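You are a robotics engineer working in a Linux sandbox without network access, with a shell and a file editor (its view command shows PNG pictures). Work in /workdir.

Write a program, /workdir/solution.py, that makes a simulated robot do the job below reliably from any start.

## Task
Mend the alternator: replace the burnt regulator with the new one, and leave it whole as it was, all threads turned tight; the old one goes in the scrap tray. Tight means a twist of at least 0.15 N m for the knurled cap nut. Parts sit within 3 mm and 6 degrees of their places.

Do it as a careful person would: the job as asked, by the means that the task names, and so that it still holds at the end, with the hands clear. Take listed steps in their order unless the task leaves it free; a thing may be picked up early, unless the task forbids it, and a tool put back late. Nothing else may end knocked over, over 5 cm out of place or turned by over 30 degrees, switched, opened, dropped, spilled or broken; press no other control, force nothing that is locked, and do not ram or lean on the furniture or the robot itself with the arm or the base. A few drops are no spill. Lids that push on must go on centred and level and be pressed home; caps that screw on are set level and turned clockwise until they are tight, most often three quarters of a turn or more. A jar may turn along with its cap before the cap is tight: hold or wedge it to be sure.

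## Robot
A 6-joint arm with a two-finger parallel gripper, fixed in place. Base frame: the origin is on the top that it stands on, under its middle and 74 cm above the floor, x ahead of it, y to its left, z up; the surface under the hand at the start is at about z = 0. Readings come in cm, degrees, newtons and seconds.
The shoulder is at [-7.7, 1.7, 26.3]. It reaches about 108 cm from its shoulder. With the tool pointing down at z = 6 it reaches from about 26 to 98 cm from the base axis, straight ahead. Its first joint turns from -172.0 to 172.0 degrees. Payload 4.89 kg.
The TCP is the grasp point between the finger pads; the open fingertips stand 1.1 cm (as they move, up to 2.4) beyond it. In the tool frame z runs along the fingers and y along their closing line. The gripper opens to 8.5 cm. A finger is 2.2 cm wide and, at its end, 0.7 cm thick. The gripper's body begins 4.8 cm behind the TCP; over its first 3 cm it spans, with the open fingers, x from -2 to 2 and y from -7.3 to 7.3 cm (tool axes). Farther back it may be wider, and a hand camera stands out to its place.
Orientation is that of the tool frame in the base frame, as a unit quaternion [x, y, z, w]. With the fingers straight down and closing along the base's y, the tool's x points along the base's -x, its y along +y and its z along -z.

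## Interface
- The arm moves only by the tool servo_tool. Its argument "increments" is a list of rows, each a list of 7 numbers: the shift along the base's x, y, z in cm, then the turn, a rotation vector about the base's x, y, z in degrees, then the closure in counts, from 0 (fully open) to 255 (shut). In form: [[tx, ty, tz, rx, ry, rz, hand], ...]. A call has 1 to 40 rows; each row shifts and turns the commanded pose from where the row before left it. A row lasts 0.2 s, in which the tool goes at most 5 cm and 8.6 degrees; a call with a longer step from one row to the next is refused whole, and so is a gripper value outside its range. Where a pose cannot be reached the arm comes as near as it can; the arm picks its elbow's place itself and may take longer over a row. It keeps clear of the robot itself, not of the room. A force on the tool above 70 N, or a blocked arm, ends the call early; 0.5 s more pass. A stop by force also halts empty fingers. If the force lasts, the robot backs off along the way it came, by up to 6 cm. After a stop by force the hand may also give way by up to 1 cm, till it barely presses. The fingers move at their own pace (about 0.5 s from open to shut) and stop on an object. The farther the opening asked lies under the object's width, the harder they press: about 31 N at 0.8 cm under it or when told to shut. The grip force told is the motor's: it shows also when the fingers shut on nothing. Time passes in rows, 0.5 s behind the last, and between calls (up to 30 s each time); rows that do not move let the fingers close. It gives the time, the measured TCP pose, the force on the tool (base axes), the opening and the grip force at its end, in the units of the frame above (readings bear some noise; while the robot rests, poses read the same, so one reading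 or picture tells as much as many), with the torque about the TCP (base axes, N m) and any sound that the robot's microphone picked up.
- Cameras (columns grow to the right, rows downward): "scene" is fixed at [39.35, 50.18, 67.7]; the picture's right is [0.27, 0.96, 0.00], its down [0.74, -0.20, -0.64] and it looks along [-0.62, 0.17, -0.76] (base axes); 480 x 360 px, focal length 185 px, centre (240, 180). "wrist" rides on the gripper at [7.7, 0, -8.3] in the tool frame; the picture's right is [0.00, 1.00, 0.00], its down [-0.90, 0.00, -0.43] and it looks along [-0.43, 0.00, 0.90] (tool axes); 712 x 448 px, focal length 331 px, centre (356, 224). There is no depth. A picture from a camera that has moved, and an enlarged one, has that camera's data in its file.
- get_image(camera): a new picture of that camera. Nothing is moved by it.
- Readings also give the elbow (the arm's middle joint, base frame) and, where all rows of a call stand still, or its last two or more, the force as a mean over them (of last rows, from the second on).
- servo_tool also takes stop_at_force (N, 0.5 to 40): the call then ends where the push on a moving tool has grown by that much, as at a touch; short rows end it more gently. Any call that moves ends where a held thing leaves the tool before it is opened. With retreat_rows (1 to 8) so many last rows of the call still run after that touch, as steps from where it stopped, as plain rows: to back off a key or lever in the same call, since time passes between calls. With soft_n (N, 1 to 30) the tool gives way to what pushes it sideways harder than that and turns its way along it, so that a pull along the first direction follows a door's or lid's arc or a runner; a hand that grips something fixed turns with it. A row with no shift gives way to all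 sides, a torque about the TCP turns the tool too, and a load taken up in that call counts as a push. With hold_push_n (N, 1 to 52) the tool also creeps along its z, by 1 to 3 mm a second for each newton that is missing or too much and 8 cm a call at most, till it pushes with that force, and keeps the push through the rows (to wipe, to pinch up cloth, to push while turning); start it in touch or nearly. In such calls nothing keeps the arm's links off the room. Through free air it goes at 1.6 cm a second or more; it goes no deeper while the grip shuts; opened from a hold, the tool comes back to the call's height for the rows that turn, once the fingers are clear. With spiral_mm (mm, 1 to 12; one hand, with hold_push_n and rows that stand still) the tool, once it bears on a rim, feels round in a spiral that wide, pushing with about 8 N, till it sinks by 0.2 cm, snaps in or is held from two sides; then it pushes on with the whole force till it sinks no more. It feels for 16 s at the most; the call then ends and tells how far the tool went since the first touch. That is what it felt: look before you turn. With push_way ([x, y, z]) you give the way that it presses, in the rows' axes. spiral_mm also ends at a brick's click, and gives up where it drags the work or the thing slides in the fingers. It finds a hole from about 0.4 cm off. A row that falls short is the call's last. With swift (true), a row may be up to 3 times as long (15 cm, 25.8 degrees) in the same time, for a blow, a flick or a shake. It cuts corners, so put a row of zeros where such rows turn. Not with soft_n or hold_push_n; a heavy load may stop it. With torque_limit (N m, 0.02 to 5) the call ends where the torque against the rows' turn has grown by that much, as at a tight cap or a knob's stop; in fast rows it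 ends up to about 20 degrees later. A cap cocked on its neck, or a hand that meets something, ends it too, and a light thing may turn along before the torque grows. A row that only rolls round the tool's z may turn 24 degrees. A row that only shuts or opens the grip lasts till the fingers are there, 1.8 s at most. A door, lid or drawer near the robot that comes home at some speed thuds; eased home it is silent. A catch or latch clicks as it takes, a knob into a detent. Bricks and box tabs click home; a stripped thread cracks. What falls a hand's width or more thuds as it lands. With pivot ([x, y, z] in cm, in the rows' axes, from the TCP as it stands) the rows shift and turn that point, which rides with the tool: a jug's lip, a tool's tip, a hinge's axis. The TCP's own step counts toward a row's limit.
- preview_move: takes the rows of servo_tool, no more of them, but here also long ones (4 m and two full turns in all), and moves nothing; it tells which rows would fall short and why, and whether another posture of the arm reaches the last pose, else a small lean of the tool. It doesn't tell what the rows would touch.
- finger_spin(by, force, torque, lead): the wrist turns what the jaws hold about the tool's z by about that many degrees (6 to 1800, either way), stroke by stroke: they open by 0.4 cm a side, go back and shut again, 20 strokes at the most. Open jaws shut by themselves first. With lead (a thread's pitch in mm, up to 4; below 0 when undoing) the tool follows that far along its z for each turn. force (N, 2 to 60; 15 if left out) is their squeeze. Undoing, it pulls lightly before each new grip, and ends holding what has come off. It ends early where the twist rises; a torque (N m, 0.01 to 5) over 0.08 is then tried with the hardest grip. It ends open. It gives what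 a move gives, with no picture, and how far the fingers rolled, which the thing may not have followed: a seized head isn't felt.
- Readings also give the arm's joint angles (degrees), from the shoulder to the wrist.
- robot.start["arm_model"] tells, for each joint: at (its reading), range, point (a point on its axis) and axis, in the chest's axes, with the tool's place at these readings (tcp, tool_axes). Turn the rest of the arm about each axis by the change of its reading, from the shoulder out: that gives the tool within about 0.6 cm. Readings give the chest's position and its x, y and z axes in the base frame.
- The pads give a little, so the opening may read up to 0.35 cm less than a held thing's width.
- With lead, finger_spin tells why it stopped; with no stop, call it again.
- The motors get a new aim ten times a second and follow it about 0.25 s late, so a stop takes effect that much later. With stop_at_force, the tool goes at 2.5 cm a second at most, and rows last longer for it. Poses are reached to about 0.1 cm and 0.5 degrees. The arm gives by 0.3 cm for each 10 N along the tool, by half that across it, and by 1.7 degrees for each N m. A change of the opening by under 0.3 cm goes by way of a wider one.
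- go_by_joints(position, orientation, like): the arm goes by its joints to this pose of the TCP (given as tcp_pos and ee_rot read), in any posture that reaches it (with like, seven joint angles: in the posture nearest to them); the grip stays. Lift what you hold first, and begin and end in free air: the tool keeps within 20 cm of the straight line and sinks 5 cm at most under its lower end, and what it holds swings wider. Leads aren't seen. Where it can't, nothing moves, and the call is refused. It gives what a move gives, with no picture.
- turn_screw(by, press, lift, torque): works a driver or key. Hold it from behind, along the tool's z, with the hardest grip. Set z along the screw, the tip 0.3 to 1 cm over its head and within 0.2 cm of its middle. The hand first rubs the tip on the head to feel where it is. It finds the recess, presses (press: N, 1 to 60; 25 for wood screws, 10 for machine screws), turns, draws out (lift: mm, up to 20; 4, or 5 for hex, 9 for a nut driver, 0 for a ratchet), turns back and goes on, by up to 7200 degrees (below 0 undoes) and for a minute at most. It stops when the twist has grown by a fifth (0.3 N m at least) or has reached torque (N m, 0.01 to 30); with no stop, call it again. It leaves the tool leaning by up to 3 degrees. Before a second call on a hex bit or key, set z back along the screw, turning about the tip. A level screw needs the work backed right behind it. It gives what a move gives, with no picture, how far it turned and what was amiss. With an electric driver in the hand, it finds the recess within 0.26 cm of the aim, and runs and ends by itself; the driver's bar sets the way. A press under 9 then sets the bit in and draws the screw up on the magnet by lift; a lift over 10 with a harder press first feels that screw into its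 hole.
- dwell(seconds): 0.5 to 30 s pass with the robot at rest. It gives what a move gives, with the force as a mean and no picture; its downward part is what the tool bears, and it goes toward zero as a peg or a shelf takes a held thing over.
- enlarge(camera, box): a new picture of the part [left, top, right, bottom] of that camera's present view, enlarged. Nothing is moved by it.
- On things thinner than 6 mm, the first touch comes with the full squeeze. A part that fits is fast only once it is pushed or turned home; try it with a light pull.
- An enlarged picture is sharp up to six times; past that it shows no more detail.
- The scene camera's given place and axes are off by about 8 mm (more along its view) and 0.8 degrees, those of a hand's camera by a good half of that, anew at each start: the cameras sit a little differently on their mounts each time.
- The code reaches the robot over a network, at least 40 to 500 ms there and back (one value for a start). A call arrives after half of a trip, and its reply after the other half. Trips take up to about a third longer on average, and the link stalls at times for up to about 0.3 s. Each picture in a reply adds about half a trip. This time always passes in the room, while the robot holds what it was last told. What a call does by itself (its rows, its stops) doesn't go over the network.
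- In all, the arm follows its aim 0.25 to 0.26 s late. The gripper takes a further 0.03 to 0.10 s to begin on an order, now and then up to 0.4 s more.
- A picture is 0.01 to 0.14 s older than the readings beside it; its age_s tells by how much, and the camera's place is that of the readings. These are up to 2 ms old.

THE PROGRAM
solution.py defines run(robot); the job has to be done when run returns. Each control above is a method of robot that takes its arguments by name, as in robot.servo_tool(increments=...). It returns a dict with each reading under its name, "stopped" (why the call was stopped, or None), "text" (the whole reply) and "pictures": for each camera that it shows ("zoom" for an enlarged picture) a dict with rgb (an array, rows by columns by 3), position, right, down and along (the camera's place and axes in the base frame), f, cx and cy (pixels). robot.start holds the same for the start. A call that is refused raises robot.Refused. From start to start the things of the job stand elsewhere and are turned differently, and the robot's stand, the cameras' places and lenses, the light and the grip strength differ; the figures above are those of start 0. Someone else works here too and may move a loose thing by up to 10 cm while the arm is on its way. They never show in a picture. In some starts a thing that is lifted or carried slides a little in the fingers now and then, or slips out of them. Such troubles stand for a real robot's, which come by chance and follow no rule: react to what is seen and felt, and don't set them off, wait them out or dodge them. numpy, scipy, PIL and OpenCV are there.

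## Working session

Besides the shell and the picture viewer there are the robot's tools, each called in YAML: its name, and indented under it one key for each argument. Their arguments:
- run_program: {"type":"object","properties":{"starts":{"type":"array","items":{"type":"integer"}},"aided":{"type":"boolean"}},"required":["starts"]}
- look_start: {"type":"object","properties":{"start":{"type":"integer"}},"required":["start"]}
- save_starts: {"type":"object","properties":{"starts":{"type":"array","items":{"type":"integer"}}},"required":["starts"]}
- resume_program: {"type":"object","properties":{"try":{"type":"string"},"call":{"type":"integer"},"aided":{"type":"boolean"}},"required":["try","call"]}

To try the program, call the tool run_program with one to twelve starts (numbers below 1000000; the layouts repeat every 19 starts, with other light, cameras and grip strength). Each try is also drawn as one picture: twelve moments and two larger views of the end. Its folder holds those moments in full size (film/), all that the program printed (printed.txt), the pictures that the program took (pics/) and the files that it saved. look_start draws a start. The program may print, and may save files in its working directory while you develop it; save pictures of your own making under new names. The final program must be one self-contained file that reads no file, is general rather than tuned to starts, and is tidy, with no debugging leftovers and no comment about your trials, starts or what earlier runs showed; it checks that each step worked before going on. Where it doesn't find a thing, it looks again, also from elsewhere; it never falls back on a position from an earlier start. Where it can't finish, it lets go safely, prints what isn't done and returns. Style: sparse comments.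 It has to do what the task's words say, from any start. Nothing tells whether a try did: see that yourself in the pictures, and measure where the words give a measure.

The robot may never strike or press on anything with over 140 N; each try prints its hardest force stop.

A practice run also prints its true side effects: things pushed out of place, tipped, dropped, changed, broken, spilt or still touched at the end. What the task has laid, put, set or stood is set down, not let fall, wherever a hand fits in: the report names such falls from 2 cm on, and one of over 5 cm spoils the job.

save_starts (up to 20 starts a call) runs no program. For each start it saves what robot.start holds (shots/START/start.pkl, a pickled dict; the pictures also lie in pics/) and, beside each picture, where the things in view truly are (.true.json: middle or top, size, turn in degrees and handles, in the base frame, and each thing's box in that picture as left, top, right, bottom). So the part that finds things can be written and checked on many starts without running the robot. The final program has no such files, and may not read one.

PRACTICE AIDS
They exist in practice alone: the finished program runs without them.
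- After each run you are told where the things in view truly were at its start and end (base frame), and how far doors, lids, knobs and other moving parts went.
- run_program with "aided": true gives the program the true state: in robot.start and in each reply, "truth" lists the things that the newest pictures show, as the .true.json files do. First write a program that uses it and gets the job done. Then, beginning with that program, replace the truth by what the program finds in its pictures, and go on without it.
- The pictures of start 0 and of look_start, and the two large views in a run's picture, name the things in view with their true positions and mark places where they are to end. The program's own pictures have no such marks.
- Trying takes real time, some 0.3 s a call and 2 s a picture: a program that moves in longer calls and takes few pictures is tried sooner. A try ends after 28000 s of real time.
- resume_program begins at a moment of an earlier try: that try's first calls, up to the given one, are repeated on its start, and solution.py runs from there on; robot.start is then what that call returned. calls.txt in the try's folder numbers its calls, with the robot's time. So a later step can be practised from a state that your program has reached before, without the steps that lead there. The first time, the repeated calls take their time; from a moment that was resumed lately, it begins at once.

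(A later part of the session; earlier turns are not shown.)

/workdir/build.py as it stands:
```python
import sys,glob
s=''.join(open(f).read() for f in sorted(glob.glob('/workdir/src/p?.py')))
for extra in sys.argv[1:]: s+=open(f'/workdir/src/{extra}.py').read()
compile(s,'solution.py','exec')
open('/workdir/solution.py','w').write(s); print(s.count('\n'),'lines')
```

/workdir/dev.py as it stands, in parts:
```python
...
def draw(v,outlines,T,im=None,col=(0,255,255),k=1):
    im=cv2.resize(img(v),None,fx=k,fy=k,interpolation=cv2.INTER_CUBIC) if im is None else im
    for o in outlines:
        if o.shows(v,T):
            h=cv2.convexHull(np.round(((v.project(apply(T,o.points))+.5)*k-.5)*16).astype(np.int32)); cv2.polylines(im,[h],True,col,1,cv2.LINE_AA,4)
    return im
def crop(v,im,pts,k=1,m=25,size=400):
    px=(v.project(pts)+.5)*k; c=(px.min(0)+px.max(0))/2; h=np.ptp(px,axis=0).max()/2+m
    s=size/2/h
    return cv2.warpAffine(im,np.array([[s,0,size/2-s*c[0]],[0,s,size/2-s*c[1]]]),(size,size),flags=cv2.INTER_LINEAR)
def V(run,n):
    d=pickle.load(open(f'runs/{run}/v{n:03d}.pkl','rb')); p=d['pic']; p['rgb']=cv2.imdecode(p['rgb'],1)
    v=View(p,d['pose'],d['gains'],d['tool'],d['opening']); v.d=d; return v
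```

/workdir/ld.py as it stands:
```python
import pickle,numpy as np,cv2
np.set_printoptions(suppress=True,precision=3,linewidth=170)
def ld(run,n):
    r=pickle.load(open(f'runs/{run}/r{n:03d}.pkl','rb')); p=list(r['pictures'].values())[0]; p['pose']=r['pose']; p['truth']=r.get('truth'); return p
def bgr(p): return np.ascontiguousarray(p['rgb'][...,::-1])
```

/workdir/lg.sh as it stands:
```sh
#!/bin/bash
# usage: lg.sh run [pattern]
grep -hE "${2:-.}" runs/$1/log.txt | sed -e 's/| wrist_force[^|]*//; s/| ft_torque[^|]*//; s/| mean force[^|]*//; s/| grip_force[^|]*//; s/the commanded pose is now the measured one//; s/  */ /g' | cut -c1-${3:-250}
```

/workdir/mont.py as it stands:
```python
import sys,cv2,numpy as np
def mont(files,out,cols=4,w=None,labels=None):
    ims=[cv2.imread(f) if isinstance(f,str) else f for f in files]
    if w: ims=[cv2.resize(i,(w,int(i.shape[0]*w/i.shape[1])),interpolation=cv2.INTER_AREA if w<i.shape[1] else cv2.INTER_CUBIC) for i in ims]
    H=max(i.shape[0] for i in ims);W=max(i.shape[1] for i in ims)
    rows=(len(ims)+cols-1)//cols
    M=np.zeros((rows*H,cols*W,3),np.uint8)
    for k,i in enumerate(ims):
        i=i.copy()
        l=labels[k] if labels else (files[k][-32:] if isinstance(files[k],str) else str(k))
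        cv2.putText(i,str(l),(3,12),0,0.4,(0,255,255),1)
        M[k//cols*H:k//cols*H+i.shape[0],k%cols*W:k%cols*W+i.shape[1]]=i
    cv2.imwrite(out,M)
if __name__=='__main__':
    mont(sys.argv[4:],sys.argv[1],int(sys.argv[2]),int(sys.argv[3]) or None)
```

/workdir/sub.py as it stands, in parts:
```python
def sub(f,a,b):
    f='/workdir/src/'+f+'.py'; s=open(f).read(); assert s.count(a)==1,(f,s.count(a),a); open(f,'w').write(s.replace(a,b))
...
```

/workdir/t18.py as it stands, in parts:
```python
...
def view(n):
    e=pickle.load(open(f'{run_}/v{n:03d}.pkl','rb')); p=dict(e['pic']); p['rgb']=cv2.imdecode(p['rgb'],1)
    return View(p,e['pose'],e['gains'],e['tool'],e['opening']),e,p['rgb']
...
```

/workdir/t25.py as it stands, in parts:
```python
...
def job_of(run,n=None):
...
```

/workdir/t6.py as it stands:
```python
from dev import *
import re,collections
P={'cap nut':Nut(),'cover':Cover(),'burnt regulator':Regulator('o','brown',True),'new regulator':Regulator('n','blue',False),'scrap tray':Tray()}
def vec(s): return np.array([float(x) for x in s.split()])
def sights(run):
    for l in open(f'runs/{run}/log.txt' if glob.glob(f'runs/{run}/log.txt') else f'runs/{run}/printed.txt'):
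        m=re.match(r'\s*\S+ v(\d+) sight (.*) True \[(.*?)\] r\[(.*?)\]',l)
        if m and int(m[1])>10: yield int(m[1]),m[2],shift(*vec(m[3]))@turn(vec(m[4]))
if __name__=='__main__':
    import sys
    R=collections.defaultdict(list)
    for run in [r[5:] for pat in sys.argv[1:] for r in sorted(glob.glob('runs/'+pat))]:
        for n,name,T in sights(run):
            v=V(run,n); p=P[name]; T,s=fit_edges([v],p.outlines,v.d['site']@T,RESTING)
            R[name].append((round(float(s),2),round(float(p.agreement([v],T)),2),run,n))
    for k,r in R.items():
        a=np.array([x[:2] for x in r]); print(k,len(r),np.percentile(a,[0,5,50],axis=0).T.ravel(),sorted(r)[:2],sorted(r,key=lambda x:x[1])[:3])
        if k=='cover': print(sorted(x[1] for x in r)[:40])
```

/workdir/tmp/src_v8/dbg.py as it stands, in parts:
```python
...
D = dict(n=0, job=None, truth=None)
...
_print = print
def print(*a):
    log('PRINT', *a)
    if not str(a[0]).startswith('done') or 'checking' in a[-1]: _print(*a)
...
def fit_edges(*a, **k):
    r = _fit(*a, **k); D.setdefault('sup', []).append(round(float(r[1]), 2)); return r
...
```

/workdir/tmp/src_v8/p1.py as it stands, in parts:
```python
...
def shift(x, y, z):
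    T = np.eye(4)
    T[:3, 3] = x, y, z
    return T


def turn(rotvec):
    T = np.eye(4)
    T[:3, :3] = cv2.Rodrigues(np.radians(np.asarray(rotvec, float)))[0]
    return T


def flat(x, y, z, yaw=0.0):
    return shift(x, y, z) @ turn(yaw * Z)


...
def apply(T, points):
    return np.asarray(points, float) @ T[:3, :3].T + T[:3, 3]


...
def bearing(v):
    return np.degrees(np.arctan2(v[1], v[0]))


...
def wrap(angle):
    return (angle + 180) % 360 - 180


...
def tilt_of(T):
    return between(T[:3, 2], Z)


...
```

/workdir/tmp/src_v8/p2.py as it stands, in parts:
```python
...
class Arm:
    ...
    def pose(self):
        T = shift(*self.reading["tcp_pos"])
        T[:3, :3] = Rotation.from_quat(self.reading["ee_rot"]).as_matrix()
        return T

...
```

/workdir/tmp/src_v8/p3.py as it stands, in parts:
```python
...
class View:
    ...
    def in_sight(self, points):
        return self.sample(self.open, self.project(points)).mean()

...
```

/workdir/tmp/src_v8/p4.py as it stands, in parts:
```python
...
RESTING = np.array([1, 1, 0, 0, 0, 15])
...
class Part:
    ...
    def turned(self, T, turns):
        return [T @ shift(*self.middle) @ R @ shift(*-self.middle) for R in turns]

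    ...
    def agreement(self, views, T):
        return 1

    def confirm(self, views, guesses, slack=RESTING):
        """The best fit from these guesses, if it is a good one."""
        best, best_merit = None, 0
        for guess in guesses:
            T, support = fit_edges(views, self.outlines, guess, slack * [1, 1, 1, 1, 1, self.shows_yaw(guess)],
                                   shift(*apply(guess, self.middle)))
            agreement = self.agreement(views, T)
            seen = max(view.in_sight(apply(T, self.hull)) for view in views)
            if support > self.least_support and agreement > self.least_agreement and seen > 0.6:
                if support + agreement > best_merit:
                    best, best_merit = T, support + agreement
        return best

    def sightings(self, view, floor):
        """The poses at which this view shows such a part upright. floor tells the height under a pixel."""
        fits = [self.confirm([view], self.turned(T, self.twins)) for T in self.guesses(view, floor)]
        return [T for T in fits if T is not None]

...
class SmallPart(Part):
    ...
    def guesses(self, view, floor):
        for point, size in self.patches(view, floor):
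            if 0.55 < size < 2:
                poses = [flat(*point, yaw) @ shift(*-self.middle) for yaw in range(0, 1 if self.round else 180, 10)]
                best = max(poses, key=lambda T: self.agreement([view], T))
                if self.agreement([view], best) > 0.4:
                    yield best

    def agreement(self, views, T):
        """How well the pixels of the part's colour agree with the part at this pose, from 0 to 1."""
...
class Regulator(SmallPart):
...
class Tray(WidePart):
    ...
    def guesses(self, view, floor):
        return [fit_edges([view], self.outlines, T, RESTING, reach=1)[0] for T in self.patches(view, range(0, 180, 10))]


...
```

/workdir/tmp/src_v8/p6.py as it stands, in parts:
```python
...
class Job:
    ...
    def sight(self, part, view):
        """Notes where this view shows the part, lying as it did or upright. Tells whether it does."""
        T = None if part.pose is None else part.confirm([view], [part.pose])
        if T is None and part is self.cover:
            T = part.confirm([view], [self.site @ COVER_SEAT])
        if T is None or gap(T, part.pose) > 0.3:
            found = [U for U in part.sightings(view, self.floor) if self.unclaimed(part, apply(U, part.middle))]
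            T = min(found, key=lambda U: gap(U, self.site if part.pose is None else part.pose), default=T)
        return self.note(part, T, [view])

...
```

run_program:
  starts: [224,227]
  aided: true

```text
start 224: the program ran to its end; ended at 1168 s after 403 calls; force stops 0; side effects: none; picture: runs/037_start224/film.png
truly, at the start (base frame, cm): regulator middle [19.1, 61.1, 1.1], turned -20.0 degrees; alternator cover middle [11.5, 47.0, 13.7], turned 90.0 degrees; knurled cap nut middle [11.5, 42.8, 14.9], turned 90.0 degrees; knurled cap nut middle [11.5, 51.2, 14.9], turned 90.0 degrees; alt scrap top [8.0, 65.3, 0.4], turned 64.0 degrees; scrap tray middle [8.0, 65.3, 1.4], turned 64.0 degrees
truly, at the end (base frame, cm): alternator cover middle [11.5, 47.1, 13.7], turned 89.0 degrees; knurled cap nut middle [11.5, 42.8, 14.9], turned 114.0 degrees; knurled cap nut middle [11.5, 51.2, 14.9], turned 72.0 degrees; burnt regulator middle [7.7, 65.4, 1.5], turned 94.0 degrees; alt scrap top [8.0, 65.3, 0.4], turned 64.0 degrees; scrap tray middle [8.0, 65.3, 1.4], turned 64.0 degrees; leaflet middle [-14.5, 83.1, 13.3], turned 78.0 degrees
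a part slipped out of the fingers; looking again
the new regulator met something before it was down; looking again
done: checking the scrap tray

start 227: the program ran to its end; ended at 1131 s after 371 calls; force stops 0; side effects: none; picture: runs/037_start227/film.png
truly, at the start (base frame, cm): regulator middle [24.3, 70.3, 1.1], turned -46.0 degrees; alternator cover middle [16.5, 47.0, 13.7], turned 90.0 degrees; knurled cap nut middle [16.5, 42.8, 14.9], turned 90.0 degrees; knurled cap nut middle [16.5, 51.2, 14.9], turned 90.0 degrees; alt scrap top [11.8, 64.7, 0.4], turned -127.0 degrees; leaflet middle [-13.0, 77.2, 13.3], turned 88.0 degrees; scrap tray middle [11.8, 64.7, 1.4], turned -127.0 degrees
truly, at the end (base frame, cm): alternator cover middle [16.5, 47.0, 13.7], turned 90.0 degrees; knurled cap nut middle [16.5, 42.8, 14.9], turned 111.0 degrees; knurled cap nut middle [16.5, 51.2, 14.9], turned 156.0 degrees; burnt regulator middle [11.5, 64.7, 1.5], turned 83.0 degrees; alt scrap top [11.8, 64.7, 0.4], turned -127.0 degrees; scrap tray middle [11.8, 64.7, 1.4], turned -127.0 degrees; leaflet middle [-13.0, 77.2, 13.3], turned 88.0 degrees
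the burnt regulator does not sit in the fingers as it should; looking again
done: checking the scrap tray
```

```bash
cd /workdir; ./lg.sh 037_start224 . 230 | sed -n '/sight new/,/done: fitting the new/p' | grep -v "cap nut\|cover\|finger_spin"; echo; ./lg.sh 037_start227 . 230 | sed -n '/done: taking off the cover/,/done: fitting the new/p'
```

```text
 43.7 v10 sight new regulator True [13.82 -7.5 0. ] r[ 0. 0. 70.] [0.72, 0.87] T[14.12 -7.6 1.1 ] y-110 t0
 43.7 v10 sight scrap tray True [18.18 3.47 0. ] r[ 0. 0. -26.] [0.31, 0.14, 0.86, 0.31, 0.35, 0.16, 0.23, 0.86] T[18.32 3.5 1.4 ] y-26 t0
 43.7 PRINT done: finding the things
 245.6 lower left 0.01 off [0.08 0.05 0.01] r[-0.1 -0.1 0.3] F [0.5, 0.4, -0.5] touch True
 447.1 lower left 0.09 off [-0.03 0.11 0.09] r[ 0.2 -0.1 -0. ] F [-0.4, -0.2, 0.6] touch True
 480.6 > servo_tool {} tcp_pos: [27.59, 41.64, 11.89] | gripper_width: 0.02 | heard: thud | stopped in row 11: the held thing left the tool; 
 483.4 PRINT a part slipped out of the fingers; looking again
 534.2 lower left -0.00 off [ 0.06 -0.02 0.01] r[-0.2 -0. -0.1] F [0.9, -0.2, -0.6] touch True
 545.6 v32 sight burnt regulator True [ 0.04 -2.89 11. ] r[0. 0. 0.1] [0.99] T[ 0.02 -2.59 12.1 ] y0 t0
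 552.6 v33 sight burnt regulator True [ 0.04 -2.89 11. ] r[0. 0. 0.1] [0.83] T[ 0.02 -2.59 12.1 ] y0 t0
 559.1 v34 hold burnt regulator [ 0.02 -0.02 -0.07] r[-0.1 0.1 0.1] w 4.42 [0.66] at [-0.01 -2.88 11.03] r[-0. -0.1 0.2] T[ 0.02 -2.59 12.1 ] y0 t0
 569.0 v35 sight scrap tray True [18.35 3.56 0. ] r[ 0. 0. -26.1] [0.97] T[18.32 3.5 1.4 ] y-26 t0
 573.2 v36 hold burnt regulator [ 0.02 -0.03 -0.07] r[-0.1 0. 0.2] w 4.42 [0.85, 0.86] at [18.33 3.51 3.87] r[-0.1 0. 3.7] T[18.32 3.8 4.9 ] y4 t0
 578.8 lower left 0.04 off [ 0.01 -0.04 0.04] r[-0.1 -0.1 -0.2] F [0.0, 0.4, 0.4] touch True
 585.2 v37 sight burnt regulator True [18.37 3.53 0.4 ] r[0. 0. 3.7] [0.92] T[18.42 3.8 1.5 ] y4 t0
 589.0 v38 sight scrap tray True [18.34 3.55 0. ] r[ 0. 0. -26.] [0.99] T[18.32 3.5 1.4 ] y-26 t0
 589.0 PRINT done: putting the burnt regulator in the scrap tray
 594.6 v39 sight new regulator True [13.85 -7.49 0. ] r[ 0. 0. 69.7] [0.86] T[14.12 -7.6 1.1 ] y-110 t0
 594.6 pinch flaw 2.4 up [0. 0. 1.] lean 18
 600.8 v40 sight new regulator True [13.86 -7.5 0. ] r[ 0. 0. 69.7] [0.87] T[14.12 -7.6 1.1 ] y-110 t0
 606.5 v41 hold new regulator [ 0.09 -0.03 -0.03] r[-0.2 0.2 0.1] w 4.4 [0.84] at [13.85 -7.48 0.03] r[-0.1 0.1 69.5] T[14.12 -7.6 1.1 ] y-110 t0
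 613.1 v42 hold new regulator [ 0.09 -0.03 -0.03] r[-0.2 0.2 0.1] w 4.36 [0.28, 0.29] at [ 15.47 -12.89 3.47] r[ 0.3 -0.1 60.2] T[ 15.71 -13. 2.8 ] y-119 t2
 616.2 PRINT the new regulator met something before it was down; looking again
 622.7 v43 hold new regulator [ 0.09 -0.03 -0.03] r[-0.2 0.2 0.1] w 4.4 [0.26, 0.25] at [ 19.23 -22.84 3.4 ] r[ -0.2 -0.3 150.2] T[ 19.41 -22.6 2.7 ] y-29 t2
 633.3 v44 sight new regulator True [ 19.33 -23.05 0. ] r[ 0. 0. 151.1] [0.87] T[ 19.51 -22.8 1.1 ] y-29 t0
 649.9 v47 examine new regulator [ 19.3 -23. 1.1] True [ 19.31 -23.05 0. ] r[ 0. 0. -28.9] c [ 19.31 -23.05 1.1 ] [0.86, 0.95, 0.76, 0.44, 0.44, 0.86, 0.97, 0.5] T[ 19.51 -22.8 1.1 ] y-29 t0
 660.5 v48 sight new regulator True [ 19.29 -23.04 0. ] r[ 0. 0. -28.9] [0.96] T[ 19.51 -22.8 1.1 ] y-29 t0
 667.2 v49 hold new regulator [-0.01 -0.02 0.06] r[0.2 0.1 0.2] w 4.41 [0.91] at [ 19.35 -22.96 0.03] r[ 0.3 0.5 -29.2] T[ 19.51 -22.7 1.1 ] y-29 t0
 679.8 v50 hold new regulator [-0.01 -0.02 0.06] r[0.2 0.1 0.3] w 4.41 [0.93, 0.93] at [ 0.04 -2.98 14.05] r[-0.1 0.1 0.1] T[ 0.02 -2.69 15.1 ] y1 t0
 686.0 lower left 0.99 off [0.04 0.01 0.99] r[0.1 0.2 0.1] F [0.5, -1.8, -0.4] touch True
 689.0 lower left 0.01 off [ 0. -0.02 0.01] r[0.1 0.5 0.1] F [-1.0, -1.2, 0.9] touch True
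 696.5 v51 sight new regulator True [ 0.06 -2.94 11. ] r[0. 0. 0.5] [0.94] T[ 0.02 -2.59 12.1 ] y1 t0
 696.5 PRINT done: fitting the new regulator

 501.8 PRINT done: taking off the cover
 507.7 v26 sight burnt regulator True [ 0.01 -2.87 11. ] r[ 0. 0. -0.1] [0.98] T[ 0. -2.6 12.1] y0 t0
 514.1 v27 sight burnt regulator True [ 0.02 -2.88 11. ] r[ 0. 0. -0.1] [0.87] T[ 0. -2.6 12.1] y0 t0
 519.6 v28 hold burnt regulator [-0.11 0. 0.03] r[ 0.2 -0. 0. ] w 4.42 [0.71] at [ 0. -2.92 11. ] r[-0. 0.5 -0.2] T[ 0. -2.6 12.1] y0 t0
 529.2 v29 sight scrap tray True [17.67 4.77 0. ] r[ 0. 0. -36.5] [0.9] T[17.69 4.72 1.4 ] y143 t0
 535.4 PRINT the burnt regulator does not sit in the fingers as it should; looking again
 549.8 v32 sight burnt regulator True [30.03 0.03 0. ] r[ 0. 0. -0.4] [0.21, 0.27, 0.2, 0.27, 0.95] T[30. 0.34 1.1 ] y0 t0
 562.3 v35 examine burnt regulator [30. 0. 1.1] True [30.01 0.03 0. ] r[-0. 0. -0.2] c [30.01 0.03 1.1 ] [0.98, 0.98, 0.85, 0.63, 0.7, 0.84, 0.99, 0.63] T[30. 0.34 1.1 ] y0 t0
 571.6 v36 sight burnt regulator True [29.99 0.01 0. ] r[-0. 0. -0.3] [0.98] T[30. 0.34 1.1 ] y0 t0
 578.6 v37 hold burnt regulator [-0.15 0. -0.08] r[-0.1 -0.1 -0.2] w 4.39 [0.94] at [29.92 0.04 -0.01] r[ 0. 0.1 -0.2] T[29.9 0.34 1.1 ] y0 t0
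 587.0 v38 sight scrap tray True [17.68 4.67 0. ] r[ 0. 0. -36.6] [0.96] T[17.69 4.72 1.4 ] y143 t0
 591.6 v39 hold burnt regulator [-0.15 0. -0.08] r[-0.1 -0.2 -0.2] w 4.39 [0.91, 0.9] at [17.68 4.55 3.92] r[-0.1 -0.1 -6.4] T[17.69 4.82 5.1 ] y-7 t0
 596.8 lower left -0.01 off [-0.06 0.06 -0.01] r[-0. -0.1 0.2] F [0.2, 0.8, 1.2] touch True
 602.9 v40 sight burnt regulator True [17.61 4.68 0.4 ] r[ 0. 0. -6.8] [0.98] T[17.69 5.02 1.5 ] y-7 t0
 607.3 v41 sight scrap tray True [17.69 4.69 0. ] r[ 0. 0. -36.6] [0.89] T[17.69 4.72 1.4 ] y143 t0
 607.3 PRINT done: putting the burnt regulator in the scrap tray
 611.5 v42 sight new regulator True [23.1 -7.51 0. ] r[ -0. -0. -135.5] [0.96] T[23.31 -7.77 1.1 ] y-136 t0
 619.0 v43 sight new regulator True [23.1 -7.55 0. ] r[ -0. -0. -135.5] [0.97] T[23.31 -7.77 1.1 ] y-136 t0
 624.3 v44 hold new regulator [-0.04 -0. 0.13] r[-0.1 0. 0.1] w 4.39 [0.94] at [23.07 -7.6 -0.01] r[ -0. 0.1 -135.4] T[23.21 -7.77 1.1 ] y-136 t0
 636.7 v45 hold new regulator [-0.04 -0. 0.13] r[-0.1 0. 0.1] w 4.39 [0.97, 0.97] at [-0.13 -2.92 13.92] r[ 0.1 -0. 0.2] T[-0.1 -2.6 15.1] y0 t0
 642.5 lower left 0.91 off [0.05 0.03 0.91] r[0.1 0.1 0.2] F [-0.1, -0.1, -0.9] touch True
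 645.3 lower left -0.02 off [ 0.03 0.01 -0.02] r[-0. 0.1 0.2] F [0.1, -0.6, 0.6] touch True
 651.3 v46 sight new regulator True [ 0.01 -2.86 11. ] r[0. 0. 0.2] [0.99] T[ 0. -2.6 12.1] y0 t0
 651.3 PRINT done: fitting the new regulator
```

```bash
cd /workdir && cat > t28.py <<'E'
from dev import *
import sys
np.set_printoptions(precision=2,suppress=True,linewidth=200)
p=Regulator('n','blue',False); run='037_start224'
d=V(run,11).d; mount=inv(d['tool'])@d['pose']; ims=[]
for n in range(3,7):
    v=V(run,n); v.pose=v.tool@mount
    for G in p.guesses(v,lambda *a:0):
        out=[]; print('guess',G[:2,3],bearing(G[:,0]))
        for U in p.turned(G,p.twins):
            U,s=fit_edges([v],p.outlines,U,RESTING,shift(*apply(U,p.middle))); out.append('%s yaw %.0f sup %.2f agr %.2f'%(U[:2,3],bearing(U[:,0]),s,p.agreement([v],U)))
            ims.append(crop(v,draw(v,p.outlines,U,k=6),apply(G,p.hull),k=6,m=30,size=400))
        print(n,out)
cv2.imwrite('tmp/m.png',np.hstack(ims[:4]))
E
python3 t28.py
```

```text
guess [18.58 61.03] 160.0
3 ['[19.   60.81] yaw 160 sup 0.75 agr 0.85', '[19.   60.81] yaw -20 sup 0.87 agr 0.95']
guess [19.09 60.92] 160.0
4 ['[19.04 60.74] yaw 160 sup 0.79 agr 0.85', '[19.04 60.74] yaw -20 sup 0.88 agr 0.92']
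guess [19.03 60.99] 160.0
5 ['[18.96 60.79] yaw 159 sup 0.75 agr 0.84', '[18.96 60.79] yaw -21 sup 0.86 agr 0.92']
guess [19.14 61.09] 160.0
6 ['[19.05 60.87] yaw 160 sup 0.65 agr 0.84', '[19.05 60.86] yaw -20 sup 0.76 agr 0.93']
```

View /workdir/tmp/m.png

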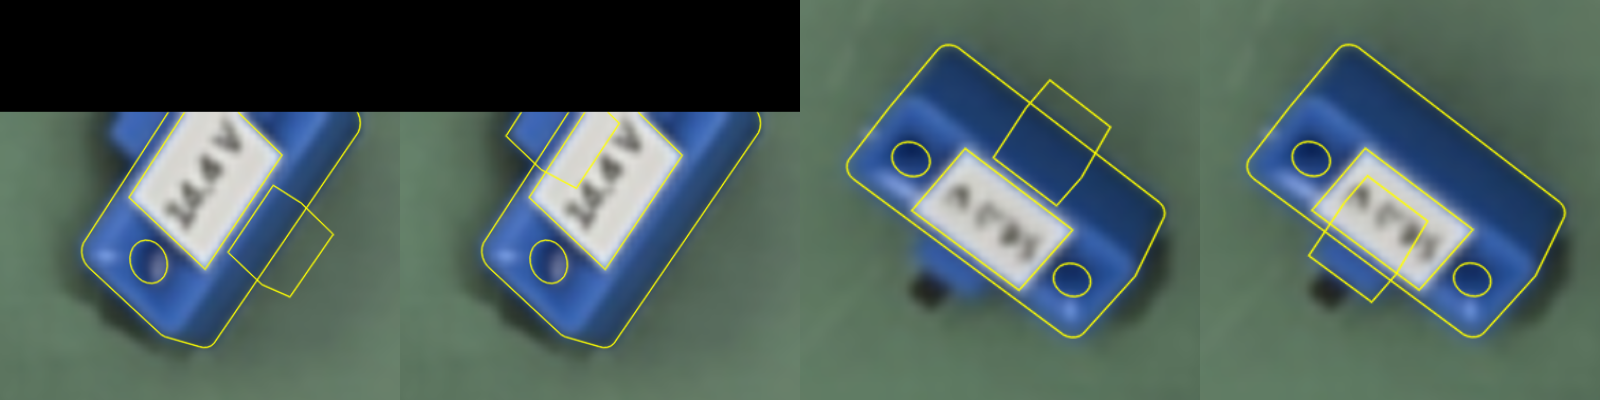

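```bash
cd /workdir && cat sub.py && cat > e7.py <<'E'
from sub import *
sub('p4','''            seen = max(view.in_sight(apply(T, self.hull)) for view in views)
            if support > self.least_support and agreement > self.least_agreement and seen > 0.6:
                if support + agreement > best_merit:
                    best, best_merit = T, support + agreement
        return best
''','''            if support > self.least_support and agreement > self.least_agreement and support + agreement > best_merit:
                best, best_merit = T, support + agreement
        seen = best is not None and any(view.in_sight(apply(best, self.hull)) > 0.6 for view in views)
        return best if seen else None
''')
sub('p6','''part.confirm([view], [part.pose])
''','''part.confirm([view], part.turned(part.pose, part.twins))
''')
E
python3 e7.py && cat > t29.py <<'E'
from t25 import *
import sys
from t6 import sights
np.set_printoptions(precision=2,suppress=True,linewidth=200)
bad=tot=miss=0; fb=ft=0
for run in [r[5:] for pat in sys.argv[1:] for r in sorted(glob.glob('runs/'+pat))]:
    first=[n for n in range(1,20) if glob.glob(f'runs/{run}/v{n:03d}.pkl') and V(run,n).d['site'] is None]
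    d=V(run,first[-1]+1).d; mount=inv(d['tool'])@d['pose']; p=Regulator('n','blue',False)
    for n in first[-8:]:
        v=V(run,n); v.pose=v.tool@mount
        tr=[t for t in v.d['truth'] or [] if t['name']=='regulator']
        for T in p.sightings(v,lambda *a:0):
            if not tr: miss+=1; continue
            tot+=1; e=abs(wrap(bearing(T[:,0])-tr[0]['yaw']))
            if e>8: bad+=1; print(run,n,e,v.in_sight(apply(T,p.hull)))
    j=job_of(run)
    for n,name,T in sights(run):
        if name=='new regulator' and tilt_of(T)<5:
            v=V(run,n); tr=[t for t in v.d['truth'] or [] if t['name']=='regulator']
            if not tr: continue
            for U in j.new.turned(j.site@T,j.new.twins):
                j.new.pose=U; ok=j.sight(j.new,v); ft+=1
                if not ok or abs(wrap(bearing(j.new.pose[:,0])-tr[0]['yaw']))>8: fb+=1; print('close',run,n,ok)
print('survey',tot,'wrong',bad,'no truth',miss,'| close looks',ft,'wrong',fb)
E
python3 - <<'E'
from dev import *
p=Regulator('n','blue',False); d=V('037_start224',11).d; v=V('037_start224',3); v.pose=v.tool@inv(d['tool'])@d['pose']
for y in (160,-20): print(y,'in sight',v.in_sight(apply(flat(19,60.81,0,y),p.hull)))
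E
time python3 t29.py '037_*' '035_*' '034_*'
```

```text
def sub(f,a,b):
    f='/workdir/src/'+f+'.py'; s=open(f).read(); assert s.count(a)==1,(f,s.count(a),a); open(f,'w').write(s.replace(a,b))
def cut(f,a,b,new=''):
    s=open(f'/workdir/src/{f}.py').read(); i=s.index(a); j=s.index(b,i) if b else len(s); sub(f,s[i:j],new)
160 in sight 0.625
-20 in sight 0.59615386
survey 127 wrong 0 no truth 0 | close looks 116 wrong 0
real	0m30.646s
user	0m29.919s
sys	0m0.469s
```

```bash
cd /workdir && cat > src/x9.py <<'E'


_insert9 = Job.insert
def _backwards(j, seat, height):
    if j.held is j.new and not j.grasp.flaw and not D.get('flipped') and D['flip']:
        D['flipped'] = True
        _print('INJECT backwards')
        j.hold = j.hold @ turn(180 * Z)
    return _insert9(j, seat, height)
Job.insert = _backwards
_run9 = run
def run(robot):
    D['flip'] = int(abs(robot.start['tcp_pos'][0]) * 100) % 3 == 0
    _run9(robot)
E
python3 build.py dbg x9
```

```text
1714 lines
```

run_program:
  starts: [224,243,260,261,263,264,265,266,272,273,274,275]
  aided: true

```text
start 224: the program ran to its end; ended at 1122 s after 351 calls; force stops 0; side effects: none; picture: runs/038_start224/film.png
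truly, at the start (base frame, cm): regulator middle [19.1, 61.1, 1.1], turned -20.0 degrees; alternator cover middle [11.5, 47.0, 13.7], turned 90.0 degrees; knurled cap nut middle [11.5, 42.8, 14.9], turned 90.0 degrees; knurled cap nut middle [11.5, 51.2, 14.9], turned 90.0 degrees; alt scrap top [8.0, 65.3, 0.4], turned 64.0 degrees; scrap tray middle [8.0, 65.3, 1.4], turned 64.0 degrees
truly, at the end (base frame, cm): alternator cover middle [11.6, 47.0, 13.7], turned 90.0 degrees; knurled cap nut middle [11.5, 42.8, 14.9], turned 112.0 degrees; knurled cap nut middle [11.5, 51.2, 14.9], turned -111.0 degrees; burnt regulator middle [7.7, 65.3, 1.5], turned 94.0 degrees; alt scrap top [8.0, 65.3, 0.4], turned 64.0 degrees; scrap tray middle [8.0, 65.3, 1.4], turned 64.0 degrees; leaflet middle [-14.5, 83.1, 13.3], turned 78.0 degrees
done: checking the scrap tray

start 243: the program ran to its end; ended at 1139 s after 336 calls; force stops 0; side effects: none; picture: runs/038_start243/film.png
truly, at the start (base frame, cm): regulator middle [19.1, 61.1, 1.1], turned -20.0 degrees; alternator cover middle [11.5, 47.0, 13.7], turned 90.0 degrees; knurled cap nut middle [11.5, 42.8, 14.9], turned 90.0 degrees; knurled cap nut middle [11.5, 51.2, 14.9], turned 90.0 degrees; alt scrap top [8.0, 65.3, 0.4], turned 64.0 degrees; scrap tray middle [8.0, 65.3, 1.4], turned 64.0 degrees
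truly, at the end (base frame, cm): alternator cover middle [11.5, 46.9, 13.7], turned 90.0 degrees; knurled cap nut middle [11.5, 42.8, 14.9], turned 108.0 degrees; knurled cap nut middle [11.5, 51.2, 14.9], turned -114.0 degrees; burnt regulator middle [7.7, 65.3, 1.5], turned 94.0 degrees; alt scrap top [8.0, 65.3, 0.4], turned 64.0 degrees; scrap tray middle [8.0, 65.3, 1.4], turned 64.0 degrees; leaflet middle [-14.5, 83.1, 13.3], turned 78.0 degrees
done: checking the scrap tray

start 260: the program ran to its end; ended at 1092 s after 355 calls; force stops 0; side effects: none; picture: runs/038_start260/film.png
truly, at the start (base frame, cm): regulator middle [23.6, 56.6, 1.1], turned -57.0 degrees; alternator cover middle [11.5, 47.0, 13.7], turned 90.0 degrees; knurled cap nut middle [11.5, 42.8, 14.9], turned 90.0 degrees; knurled cap nut middle [11.5, 51.2, 14.9], turned 90.0 degrees; alt scrap top [9.4, 70.6, 0.4], turned 109.0 degrees
truly, at the end (base frame, cm): alternator cover middle [11.5, 47.0, 13.7], turned 90.0 degrees; knurled cap nut middle [11.5, 42.8, 14.9], turned 106.0 degrees; knurled cap nut middle [11.5, 51.2, 14.9], turned -113.0 degrees; burnt regulator middle [9.0, 70.6, 1.5], turned 79.0 degrees; alt scrap top [9.4, 70.6, 0.4], turned 109.0 degrees; scrap tray middle [9.4, 70.6, 1.4], turned 109.0 degrees; leaflet middle [-21.0, 76.1, 13.3], turned 77.0 degrees
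INJECT backwards
done: checking the scrap tray

start 261: the program ran to its end; ended at 1157 s after 334 calls; force stops 0; side effects: none; picture: runs/038_start261/film.png
truly, at the start (base frame, cm): regulator middle [61.7, -36.5, 1.1], turned -156.0 degrees; alternator cover middle [37.0, -21.5, 13.7], turned 0.0 degrees; knurled cap nut middle [32.8, -21.5, 14.9], turned 0.0 degrees; knurled cap nut middle [41.2, -21.5, 14.9], turned 0.0 degrees; alt scrap top [60.3, -13.7, 0.4], turned -4.0 degrees; leaflet middle [60.0, 10.3, 13.3], turned 1.0 degrees; scrap tray middle [60.3, -13.7, 1.4], turned -4.0 degrees
truly, at the end (base frame, cm): alternator cover middle [37.0, -21.5, 13.7], turned 0.0 degrees; knurled cap nut middle [32.8, -21.5, 14.9], turned -9.0 degrees; knurled cap nut middle [41.2, -21.5, 14.9], turned 157.0 degrees; burnt regulator middle [60.2, -13.3, 1.5], turned 25.0 degrees; alt scrap top [60.3, -13.7, 0.4], turned -4.0 degrees; scrap tray middle [60.3, -13.7, 1.4], turned -4.0 degrees; leaflet middle [60.0, 10.3, 13.3], turned 1.0 degrees
INJECT backwards
done: checking the scrap tray

start 263: the program ran to its end; ended at 1103 s after 347 calls; force stops 0; side effects: none; picture: runs/038_start263/film.png
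truly, at the start (base frame, cm): regulator middle [18.0, -63.8, 1.1], turned -141.0 degrees; alternator cover middle [23.5, -52.0, 13.7], turned -90.0 degrees; knurled cap nut middle [23.5, -47.8, 14.9], turned -90.0 degrees; knurled cap nut middle [23.5, -56.2, 14.9], turned -90.0 degrees; alt scrap top [7.7, -73.2, 0.4], turned -79.0 degrees
truly, at the end (base frame, cm): alternator cover middle [23.5, -52.0, 13.7], turned -91.0 degrees; knurled cap nut middle [23.5, -47.8, 14.9], turned -42.0 degrees; knurled cap nut middle [23.5, -56.2, 14.9], turned 143.0 degrees; burnt regulator middle [7.7, -74.4, 1.5], turned 131.0 degrees; alt scrap top [7.7, -73.2, 0.4], turned -79.0 degrees; scrap tray middle [7.7, -73.2, 1.4], turned -79.0 degrees; leaflet middle [45.4, -77.1, 13.3], turned -92.0 degrees
a part slipped out of the fingers; looking again
done: checking the scrap tray

start 264: the program ran to its end; ended at 1114 s after 352 calls; force stops 0; side effects: none; picture: runs/038_start264/film.png
truly, at the start (base frame, cm): regulator middle [30.8, 60.5, 1.1], turned -30.0 degrees; alternator cover middle [16.5, 52.0, 13.7], turned 90.0 degrees; knurled cap nut middle [16.5, 47.8, 14.9], turned 90.0 degrees; knurled cap nut middle [16.5, 56.2, 14.9], turned 90.0 degrees; alt scrap top [16.2, 76.2, 0.4], turned 6.0 degrees
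truly, at the end (base frame, cm): alternator cover middle [16.5, 52.0, 13.7], turned 89.0 degrees; knurled cap nut middle [16.5, 47.8, 14.9], turned 103.0 degrees; knurled cap nut middle [16.5, 56.2, 14.9], turned 148.0 degrees; burnt regulator middle [16.1, 76.1, 1.5], turned 156.0 degrees; alt scrap top [16.2, 76.2, 0.4], turned 6.0 degrees; scrap tray middle [16.2, 76.2, 1.4], turned 6.0 degrees; leaflet middle [-14.4, 76.5, 13.3], turned 82.0 degrees
a part slipped out of the fingers; looking again
done: checking the scrap tray

start 265: the program ran to its end; ended at 1045 s after 307 calls; force stops 0; side effects: none; picture: runs/038_start265/film.png
truly, at the start (base frame, cm): regulator middle [24.3, 70.3, 1.1], turned -46.0 degrees; alternator cover middle [16.5, 47.0, 13.7], turned 90.0 degrees; knurled cap nut middle [16.5, 42.8, 14.9], turned 90.0 degrees; knurled cap nut middle [16.5, 51.2, 14.9], turned 90.0 degrees; alt scrap top [11.8, 64.7, 0.4], turned -127.0 degrees; work gloves middle [-24.4, 31.2, 1.3], turned 82.0 degrees; leaflet middle [-13.0, 77.2, 13.3], turned 88.0 degrees
truly, at the end (base frame, cm): alternator cover middle [16.5, 47.0, 13.7], turned 90.0 degrees; burnt regulator middle [11.5, 64.8, 1.5], turned 83.0 degrees; alt scrap top [11.8, 64.7, 0.4], turned -127.0 degrees; scrap tray middle [11.8, 64.7, 1.4], turned -127.0 degrees; leaflet middle [-13.0, 77.2, 13.3], turned 88.0 degrees
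done: checking the scrap tray

start 266: the program ran to its end; ended at 1054 s after 313 calls; force stops 0; side effects: none; picture: runs/038_start266/film.png
truly, at the start (base frame, cm): regulator middle [32.4, 59.9, 1.1], turned 71.0 degrees; alternator cover middle [21.5, 52.0, 13.7], turned 90.0 degrees; knurled cap nut middle [21.5, 47.8, 14.9], turned 90.0 degrees; knurled cap nut middle [21.5, 56.2, 14.9], turned 90.0 degrees; alt scrap top [23.9, 83.6, 0.4], turned 69.0 degrees
truly, at the end (base frame, cm): alternator cover middle [21.5, 52.0, 13.7], turned 89.0 degrees; knurled cap nut middle [21.5, 47.8, 14.9], turned 112.0 degrees; knurled cap nut middle [21.5, 56.2, 14.9], turned -84.0 degrees; burnt regulator middle [23.6, 83.4, 1.5], turned 98.0 degrees; alt scrap top [23.9, 83.6, 0.4], turned 69.0 degrees; scrap tray middle [23.9, 83.6, 1.4], turned 69.0 degrees; leaflet middle [1.9, 86.7, 13.3], turned 99.0 degrees
done: checking the scrap tray

start 272: the program ran to its end; ended at 1050 s after 322 calls; force stops 0; side effects: none; picture: runs/038_start272/film.png
truly, at the start (base frame, cm): regulator middle [50.1, -27.5, 1.1], turned -144.0 degrees; alternator cover middle [37.0, -21.5, 13.7], turned 0.0 degrees; knurled cap nut middle [32.8, -21.5, 14.9], turned 0.0 degrees; knurled cap nut middle [41.2, -21.5, 14.9], turned 0.0 degrees; alt scrap top [56.6, -15.8, 0.4], turned -33.0 degrees; scrap tray middle [56.6, -15.8, 1.4], turned -33.0 degrees; leaflet middle [59.5, 12.6, 13.3], turned 6.0 degrees
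truly, at the end (base frame, cm): alternator cover middle [36.9, -21.5, 13.7], turned -1.0 degrees; knurled cap nut middle [32.8, -21.5, 14.9], turned -9.0 degrees; knurled cap nut middle [41.2, -21.5, 14.9], turned 156.0 degrees; burnt regulator middle [56.6, -15.6, 1.5], turned -3.0 degrees; alt scrap top [56.6, -15.8, 0.4], turned -33.0 degrees; scrap tray middle [56.6, -15.8, 1.4], turned -33.0 degrees; leaflet middle [59.5, 12.6, 13.3], turned 6.0 degrees
done: checking the scrap tray

start 273: the program ran to its end; ended at 1089 s after 319 calls; force stops 0; side effects: none; picture: runs/038_start273/film.png
truly, at the start (base frame, cm): regulator middle [64.4, -34.0, 1.1], turned -32.0 degrees; alternator cover middle [53.4, -20.2, 13.7], turned -45.0 degrees; knurled cap nut middle [50.4, -17.2, 14.9], turned -45.0 degrees; knurled cap nut middle [56.4, -23.1, 14.9], turned -45.0 degrees; alt scrap top [60.3, -46.5, 0.4], turned -98.0 degrees
truly, at the end (base frame, cm): alternator cover middle [53.4, -20.2, 13.7], turned -46.0 degrees; knurled cap nut middle [56.4, -23.1, 14.9], turned -6.0 degrees; burnt regulator middle [60.6, -46.4, 1.5], turned -68.0 degrees; alt scrap top [60.3, -46.5, 0.4], turned -98.0 degrees; scrap tray middle [60.3, -46.5, 1.4], turned -98.0 degrees; leaflet middle [88.1, -19.7, 13.3], turned -64.0 degrees
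done: checking the scrap tray

start 274: the program ran to its end; ended at 1259 s after 409 calls; force stops 0; side effects: none; picture: runs/038_start274/film.png
truly, at the start (base frame, cm): regulator middle [38.7, -21.8, 1.1], turned 19.0 degrees; alternator cover middle [52.0, -16.5, 13.7], turned 0.0 degrees; knurled cap nut middle [47.8, -16.5, 14.9], turned 0.0 degrees; knurled cap nut middle [56.2, -16.5, 14.9], turned 0.0 degrees; alt scrap top [76.4, -20.3, 0.4], turned 24.0 degrees; leaflet middle [75.1, 9.9, 13.3], turned 0.0 degrees
truly, at the end (base frame, cm): alternator cover middle [52.0, -16.5, 13.7], turned -1.0 degrees; knurled cap nut middle [47.8, -16.5, 14.9], turned 38.0 degrees; knurled cap nut middle [56.2, -16.5, 14.9], turned 157.0 degrees; burnt regulator middle [76.4, -19.9, 1.5], turned -6.0 degrees; alt scrap top [76.4, -20.3, 0.4], turned 24.0 degrees; scrap tray middle [76.4, -20.3, 1.4], turned 24.0 degrees; leaflet middle [75.1, 9.9, 13.3], turned 0.0 degrees
a part slipped out of the fingers; looking again
a part slipped out of the fingers; looking again
done: checking the scrap tray

start 275: the program ran to its end; ended at 1083 s after 345 calls; force stops 0; side effects: none; picture: runs/038_start275/film.png
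truly, at the start (base frame, cm): regulator middle [17.3, 65.7, 1.1], turned 160.0 degrees; alternator cover middle [11.5, 52.0, 13.7], turned 90.0 degrees; knurled cap nut middle [11.5, 47.8, 14.9], turned 90.0 degrees; knurled cap nut middle [11.5, 56.2, 14.9], turned 90.0 degrees; alt scrap top [14.3, 81.4, 0.4], turned 79.0 degrees
truly, at the end (base frame, cm): alternator cover middle [11.6, 52.0, 13.7], turned 89.0 degrees; knurled cap nut middle [11.5, 47.8, 14.9], turned -70.0 degrees; knurled cap nut middle [11.5, 56.2, 14.9], turned -114.0 degrees; burnt regulator middle [13.9, 81.3, 1.5], turned 109.0 degrees; alt scrap top [14.3, 81.4, 0.4], turned 79.0 degrees; scrap tray middle [14.3, 81.4, 1.4], turned 79.0 degrees; leaflet middle [-13.0, 82.4, 13.3], turned 74.0 degrees
done: checking the scrap tray
```

```bash
cd /workdir; for d in runs/038_*; do r=${d#runs/}; echo -n "$r "; ./lg.sh $r 'sight new' 200 | tail -1; done; ./lg.sh 038_start260 . 200 | sed -n '/done: putting/,/done: fitting the new/p';  for d in runs/038_*; do r=${d#runs/}; echo -n "$r: "; ./lg.sh $r "by': 60" 300 | sed -E "s/.*'torque': ([0-9.]+).*rolled: ([0-9.]+).*strokes: ([0-9]+)(.*rose)?.*/\1:\2\4/; s/ \| stopped.*/*/" | tr '\n' ' '; echo; done; grep -h "heard" runs/03[578]*/log.txt | sed -E 's/.*heard: ([^|]*).*/\1/' | sort | uniq -c
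```

```text
038_start224  641.4 v41 sight new regulator True [-0.05 -2.91 11. ] r[ 0. 0. -0.2] [0.99, 0.88] T[-0. -2.59 12.1 ] y0 t0
038_start243  639.1 v41 sight new regulator True [-0.03 -2.87 11. ] r[ 0. 0. -0.] [1.0, 0.88] T[-0.1 -2.59 12.1 ] y0 t0
038_start260  628.7 v41 sight new regulator True [ 0.05 -2.92 11. ] r[0. 0. 0.] [0.97, 0.86] T[ 0.02 -2.59 12.1 ] y0 t0
038_start261  675.0 v41 sight new regulator True [ 0.01 -2.86 11. ] r[0. 0. 0.2] [0.99, 0.88] T[ 0.02 -2.61 12.1 ] y0 t0
038_start263  628.0 v43 sight new regulator True [ 0.05 -2.92 11. ] r[ 0. 0. -0.1] [0.99, 0.89] T[ 0.02 -2.62 12.1 ] y0 t0
038_start264  588.5 v37 sight new regulator True [-0.03 -2.93 11. ] r[ 0. 0. -0.] [0.99, 0.88] T[ 0.02 -2.59 12.1 ] y0 t0
038_start265  589.6 v37 sight new regulator True [ 0. -2.91 11. ] r[0. 0. 0.1] [0.99, 0.88] T[ 0.01 -2.6 12.1 ] y0 t0
038_start266  599.9 v38 sight new regulator True [-0.03 -2.92 11. ] r[ 0. 0. -0.1] [0.95, 0.85] T[ 0.01 -2.59 12.1 ] y0 t0
038_start272  588.5 v37 sight new regulator True [-0.03 -2.87 11. ] r[ 0. 0. -0.1] [1.0, 0.88] T[ 0.02 -2.6 12.1 ] y0 t0
038_start273  612.7 v37 sight new regulator True [ 0.02 -2.93 11. ] r[ 0. 0. -0.3] [0.96, 0.88] T[ 0.05 -2.55 12.1 ] y0 t0
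038_start274  774.1 v61 sight new regulator True [ 0.04 -2.9 11. ] r[ 0. 0. -0.2] [0.95, 0.88] T[ 0. -2.6 12.1] y0 t0
038_start275  621.4 v41 sight new regulator True [ 0.04 -2.91 11. ] r[0. 0. 0.] [0.95, 0.86] T[ 0.01 -2.59 12.1 ] y0 t0
 548.8 PRINT done: putting the burnt regulator in the scrap tray
 553.6 v33 sight new regulator True [ 9.41 -11.79 0. ] r[ -0. -0. -146.7] [0.97, 0.86] T[ 9.61 -12.1 1.1 ] y-147 t0
 563.2 v34 sight new regulator True [ 9.42 -11.81 0. ] r[ -0. -0. -146.6] [0.96, 0.85] T[ 9.61 -12.1 1.1 ] y-147 t0
 569.9 v35 hold new regulator [0.08 0. 0.05] r[ 0.1 -0.2 0.1] w 4.38 [0.93] at [ 9.46 -11.78 0.01] r[ 0. -0. -146.7] T[ 9.61 -12. 1.1 ] y-147 t0
 579.7 v36 hold new regulator [ 0.08 -0. 0.05] r[ 0.3 0.1 -179.9] w 4.38 [0.82, 0.82] at [-0.07 -2.87 13.95] r[-0.2 -0.2 -0.2] T[-0.08 -3.19 15. ] y180 t0
 585.8 lower left 0.97 off [ 0.05 -0.03 0.97] r[-0.2 -0.2 -0.2] F [-1.2, -1.3, -1.0] touch True
 588.8 lower left -0.01 off [ 0.08 -0.02 -0.01] r[-0.2 -0.1 -0. ] F [0.3, -0.4, 1.3] touch True
 594.3 v37 sight new regulator True [ 0.05 -2.91 11. ] r[ 0. 0. 180.] [0.87, 0.97] T[ 0.02 -3.19 12.1 ] y180 t0
 598.3 v38 sight new regulator True [ 0.05 -2.9 11. ] r[ -0. -0. -180.] [0.95, 0.86] T[ 0.02 -3.19 12.1 ] y180 t0
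 603.5 v39 hold new regulator [-0.09 0. -0.02] r[0.1 0.1 0. ] w 4.4 [0.94] at [ 0.07 -2.89 11.01] r[ -0.5 -0.2 180. ] T[ 0.02 -3.19 12.1 ] y180 t0
 615.4 v40 hold new regulator [-0.09 0. -0.02] r[0.1 0.1 0. ] w 4.4 [0.92, 0.92] at [-0.01 -3.03 14.06] r[-0.2 0. 0.1] T[ 0.02 -2.69 15.2 ] y0 t0
 620.2 lower left 0.96 off [ 0.06 -0.04 0.96] r[-0.1 0.1 0.1] F [-1.0, -1.1, -0.9] touch True
 623.0 lower left 0.01 off [ 0.03 -0.03 0.01] r[-0.1 0. 0.1] F [0.1, -0.3, 0.7] touch True
 628.7 v41 sight new regulator True [ 0.05 -2.92 11. ] r[0. 0. 0.] [0.97, 0.86] T[ 0.02 -2.59 12.1 ] y0 t0
 628.7 PRINT done: fitting the new regulator
038_start224: 0.23:2.0* 0.23:1.0* 
038_start243: 0.23:60.0 0.2:2.0* 0.23:2.0* 
038_start260: 0.23:11.0* 0.23:2.0* 
038_start261: 0.23:2.0* 0.23:1.0* 
038_start263: 0.23:2.0* 0.23:2.0* 
038_start264: 0.23:2.0* 0.23:2.0* 
038_start265: 0.23:2.0* 0.23:2.0* 
038_start266: 0.23:1.0* 0.23:1.0* 
038_start272: 0.23:2.0* 0.23:2.0* 
038_start273: 0.23:1.0* 0.23:0.0* 
038_start274: 0.23:2.0* 0.23:0.0* 
038_start275: 0.23:2.0* 0.23:1.0* 
      7 thud 
```

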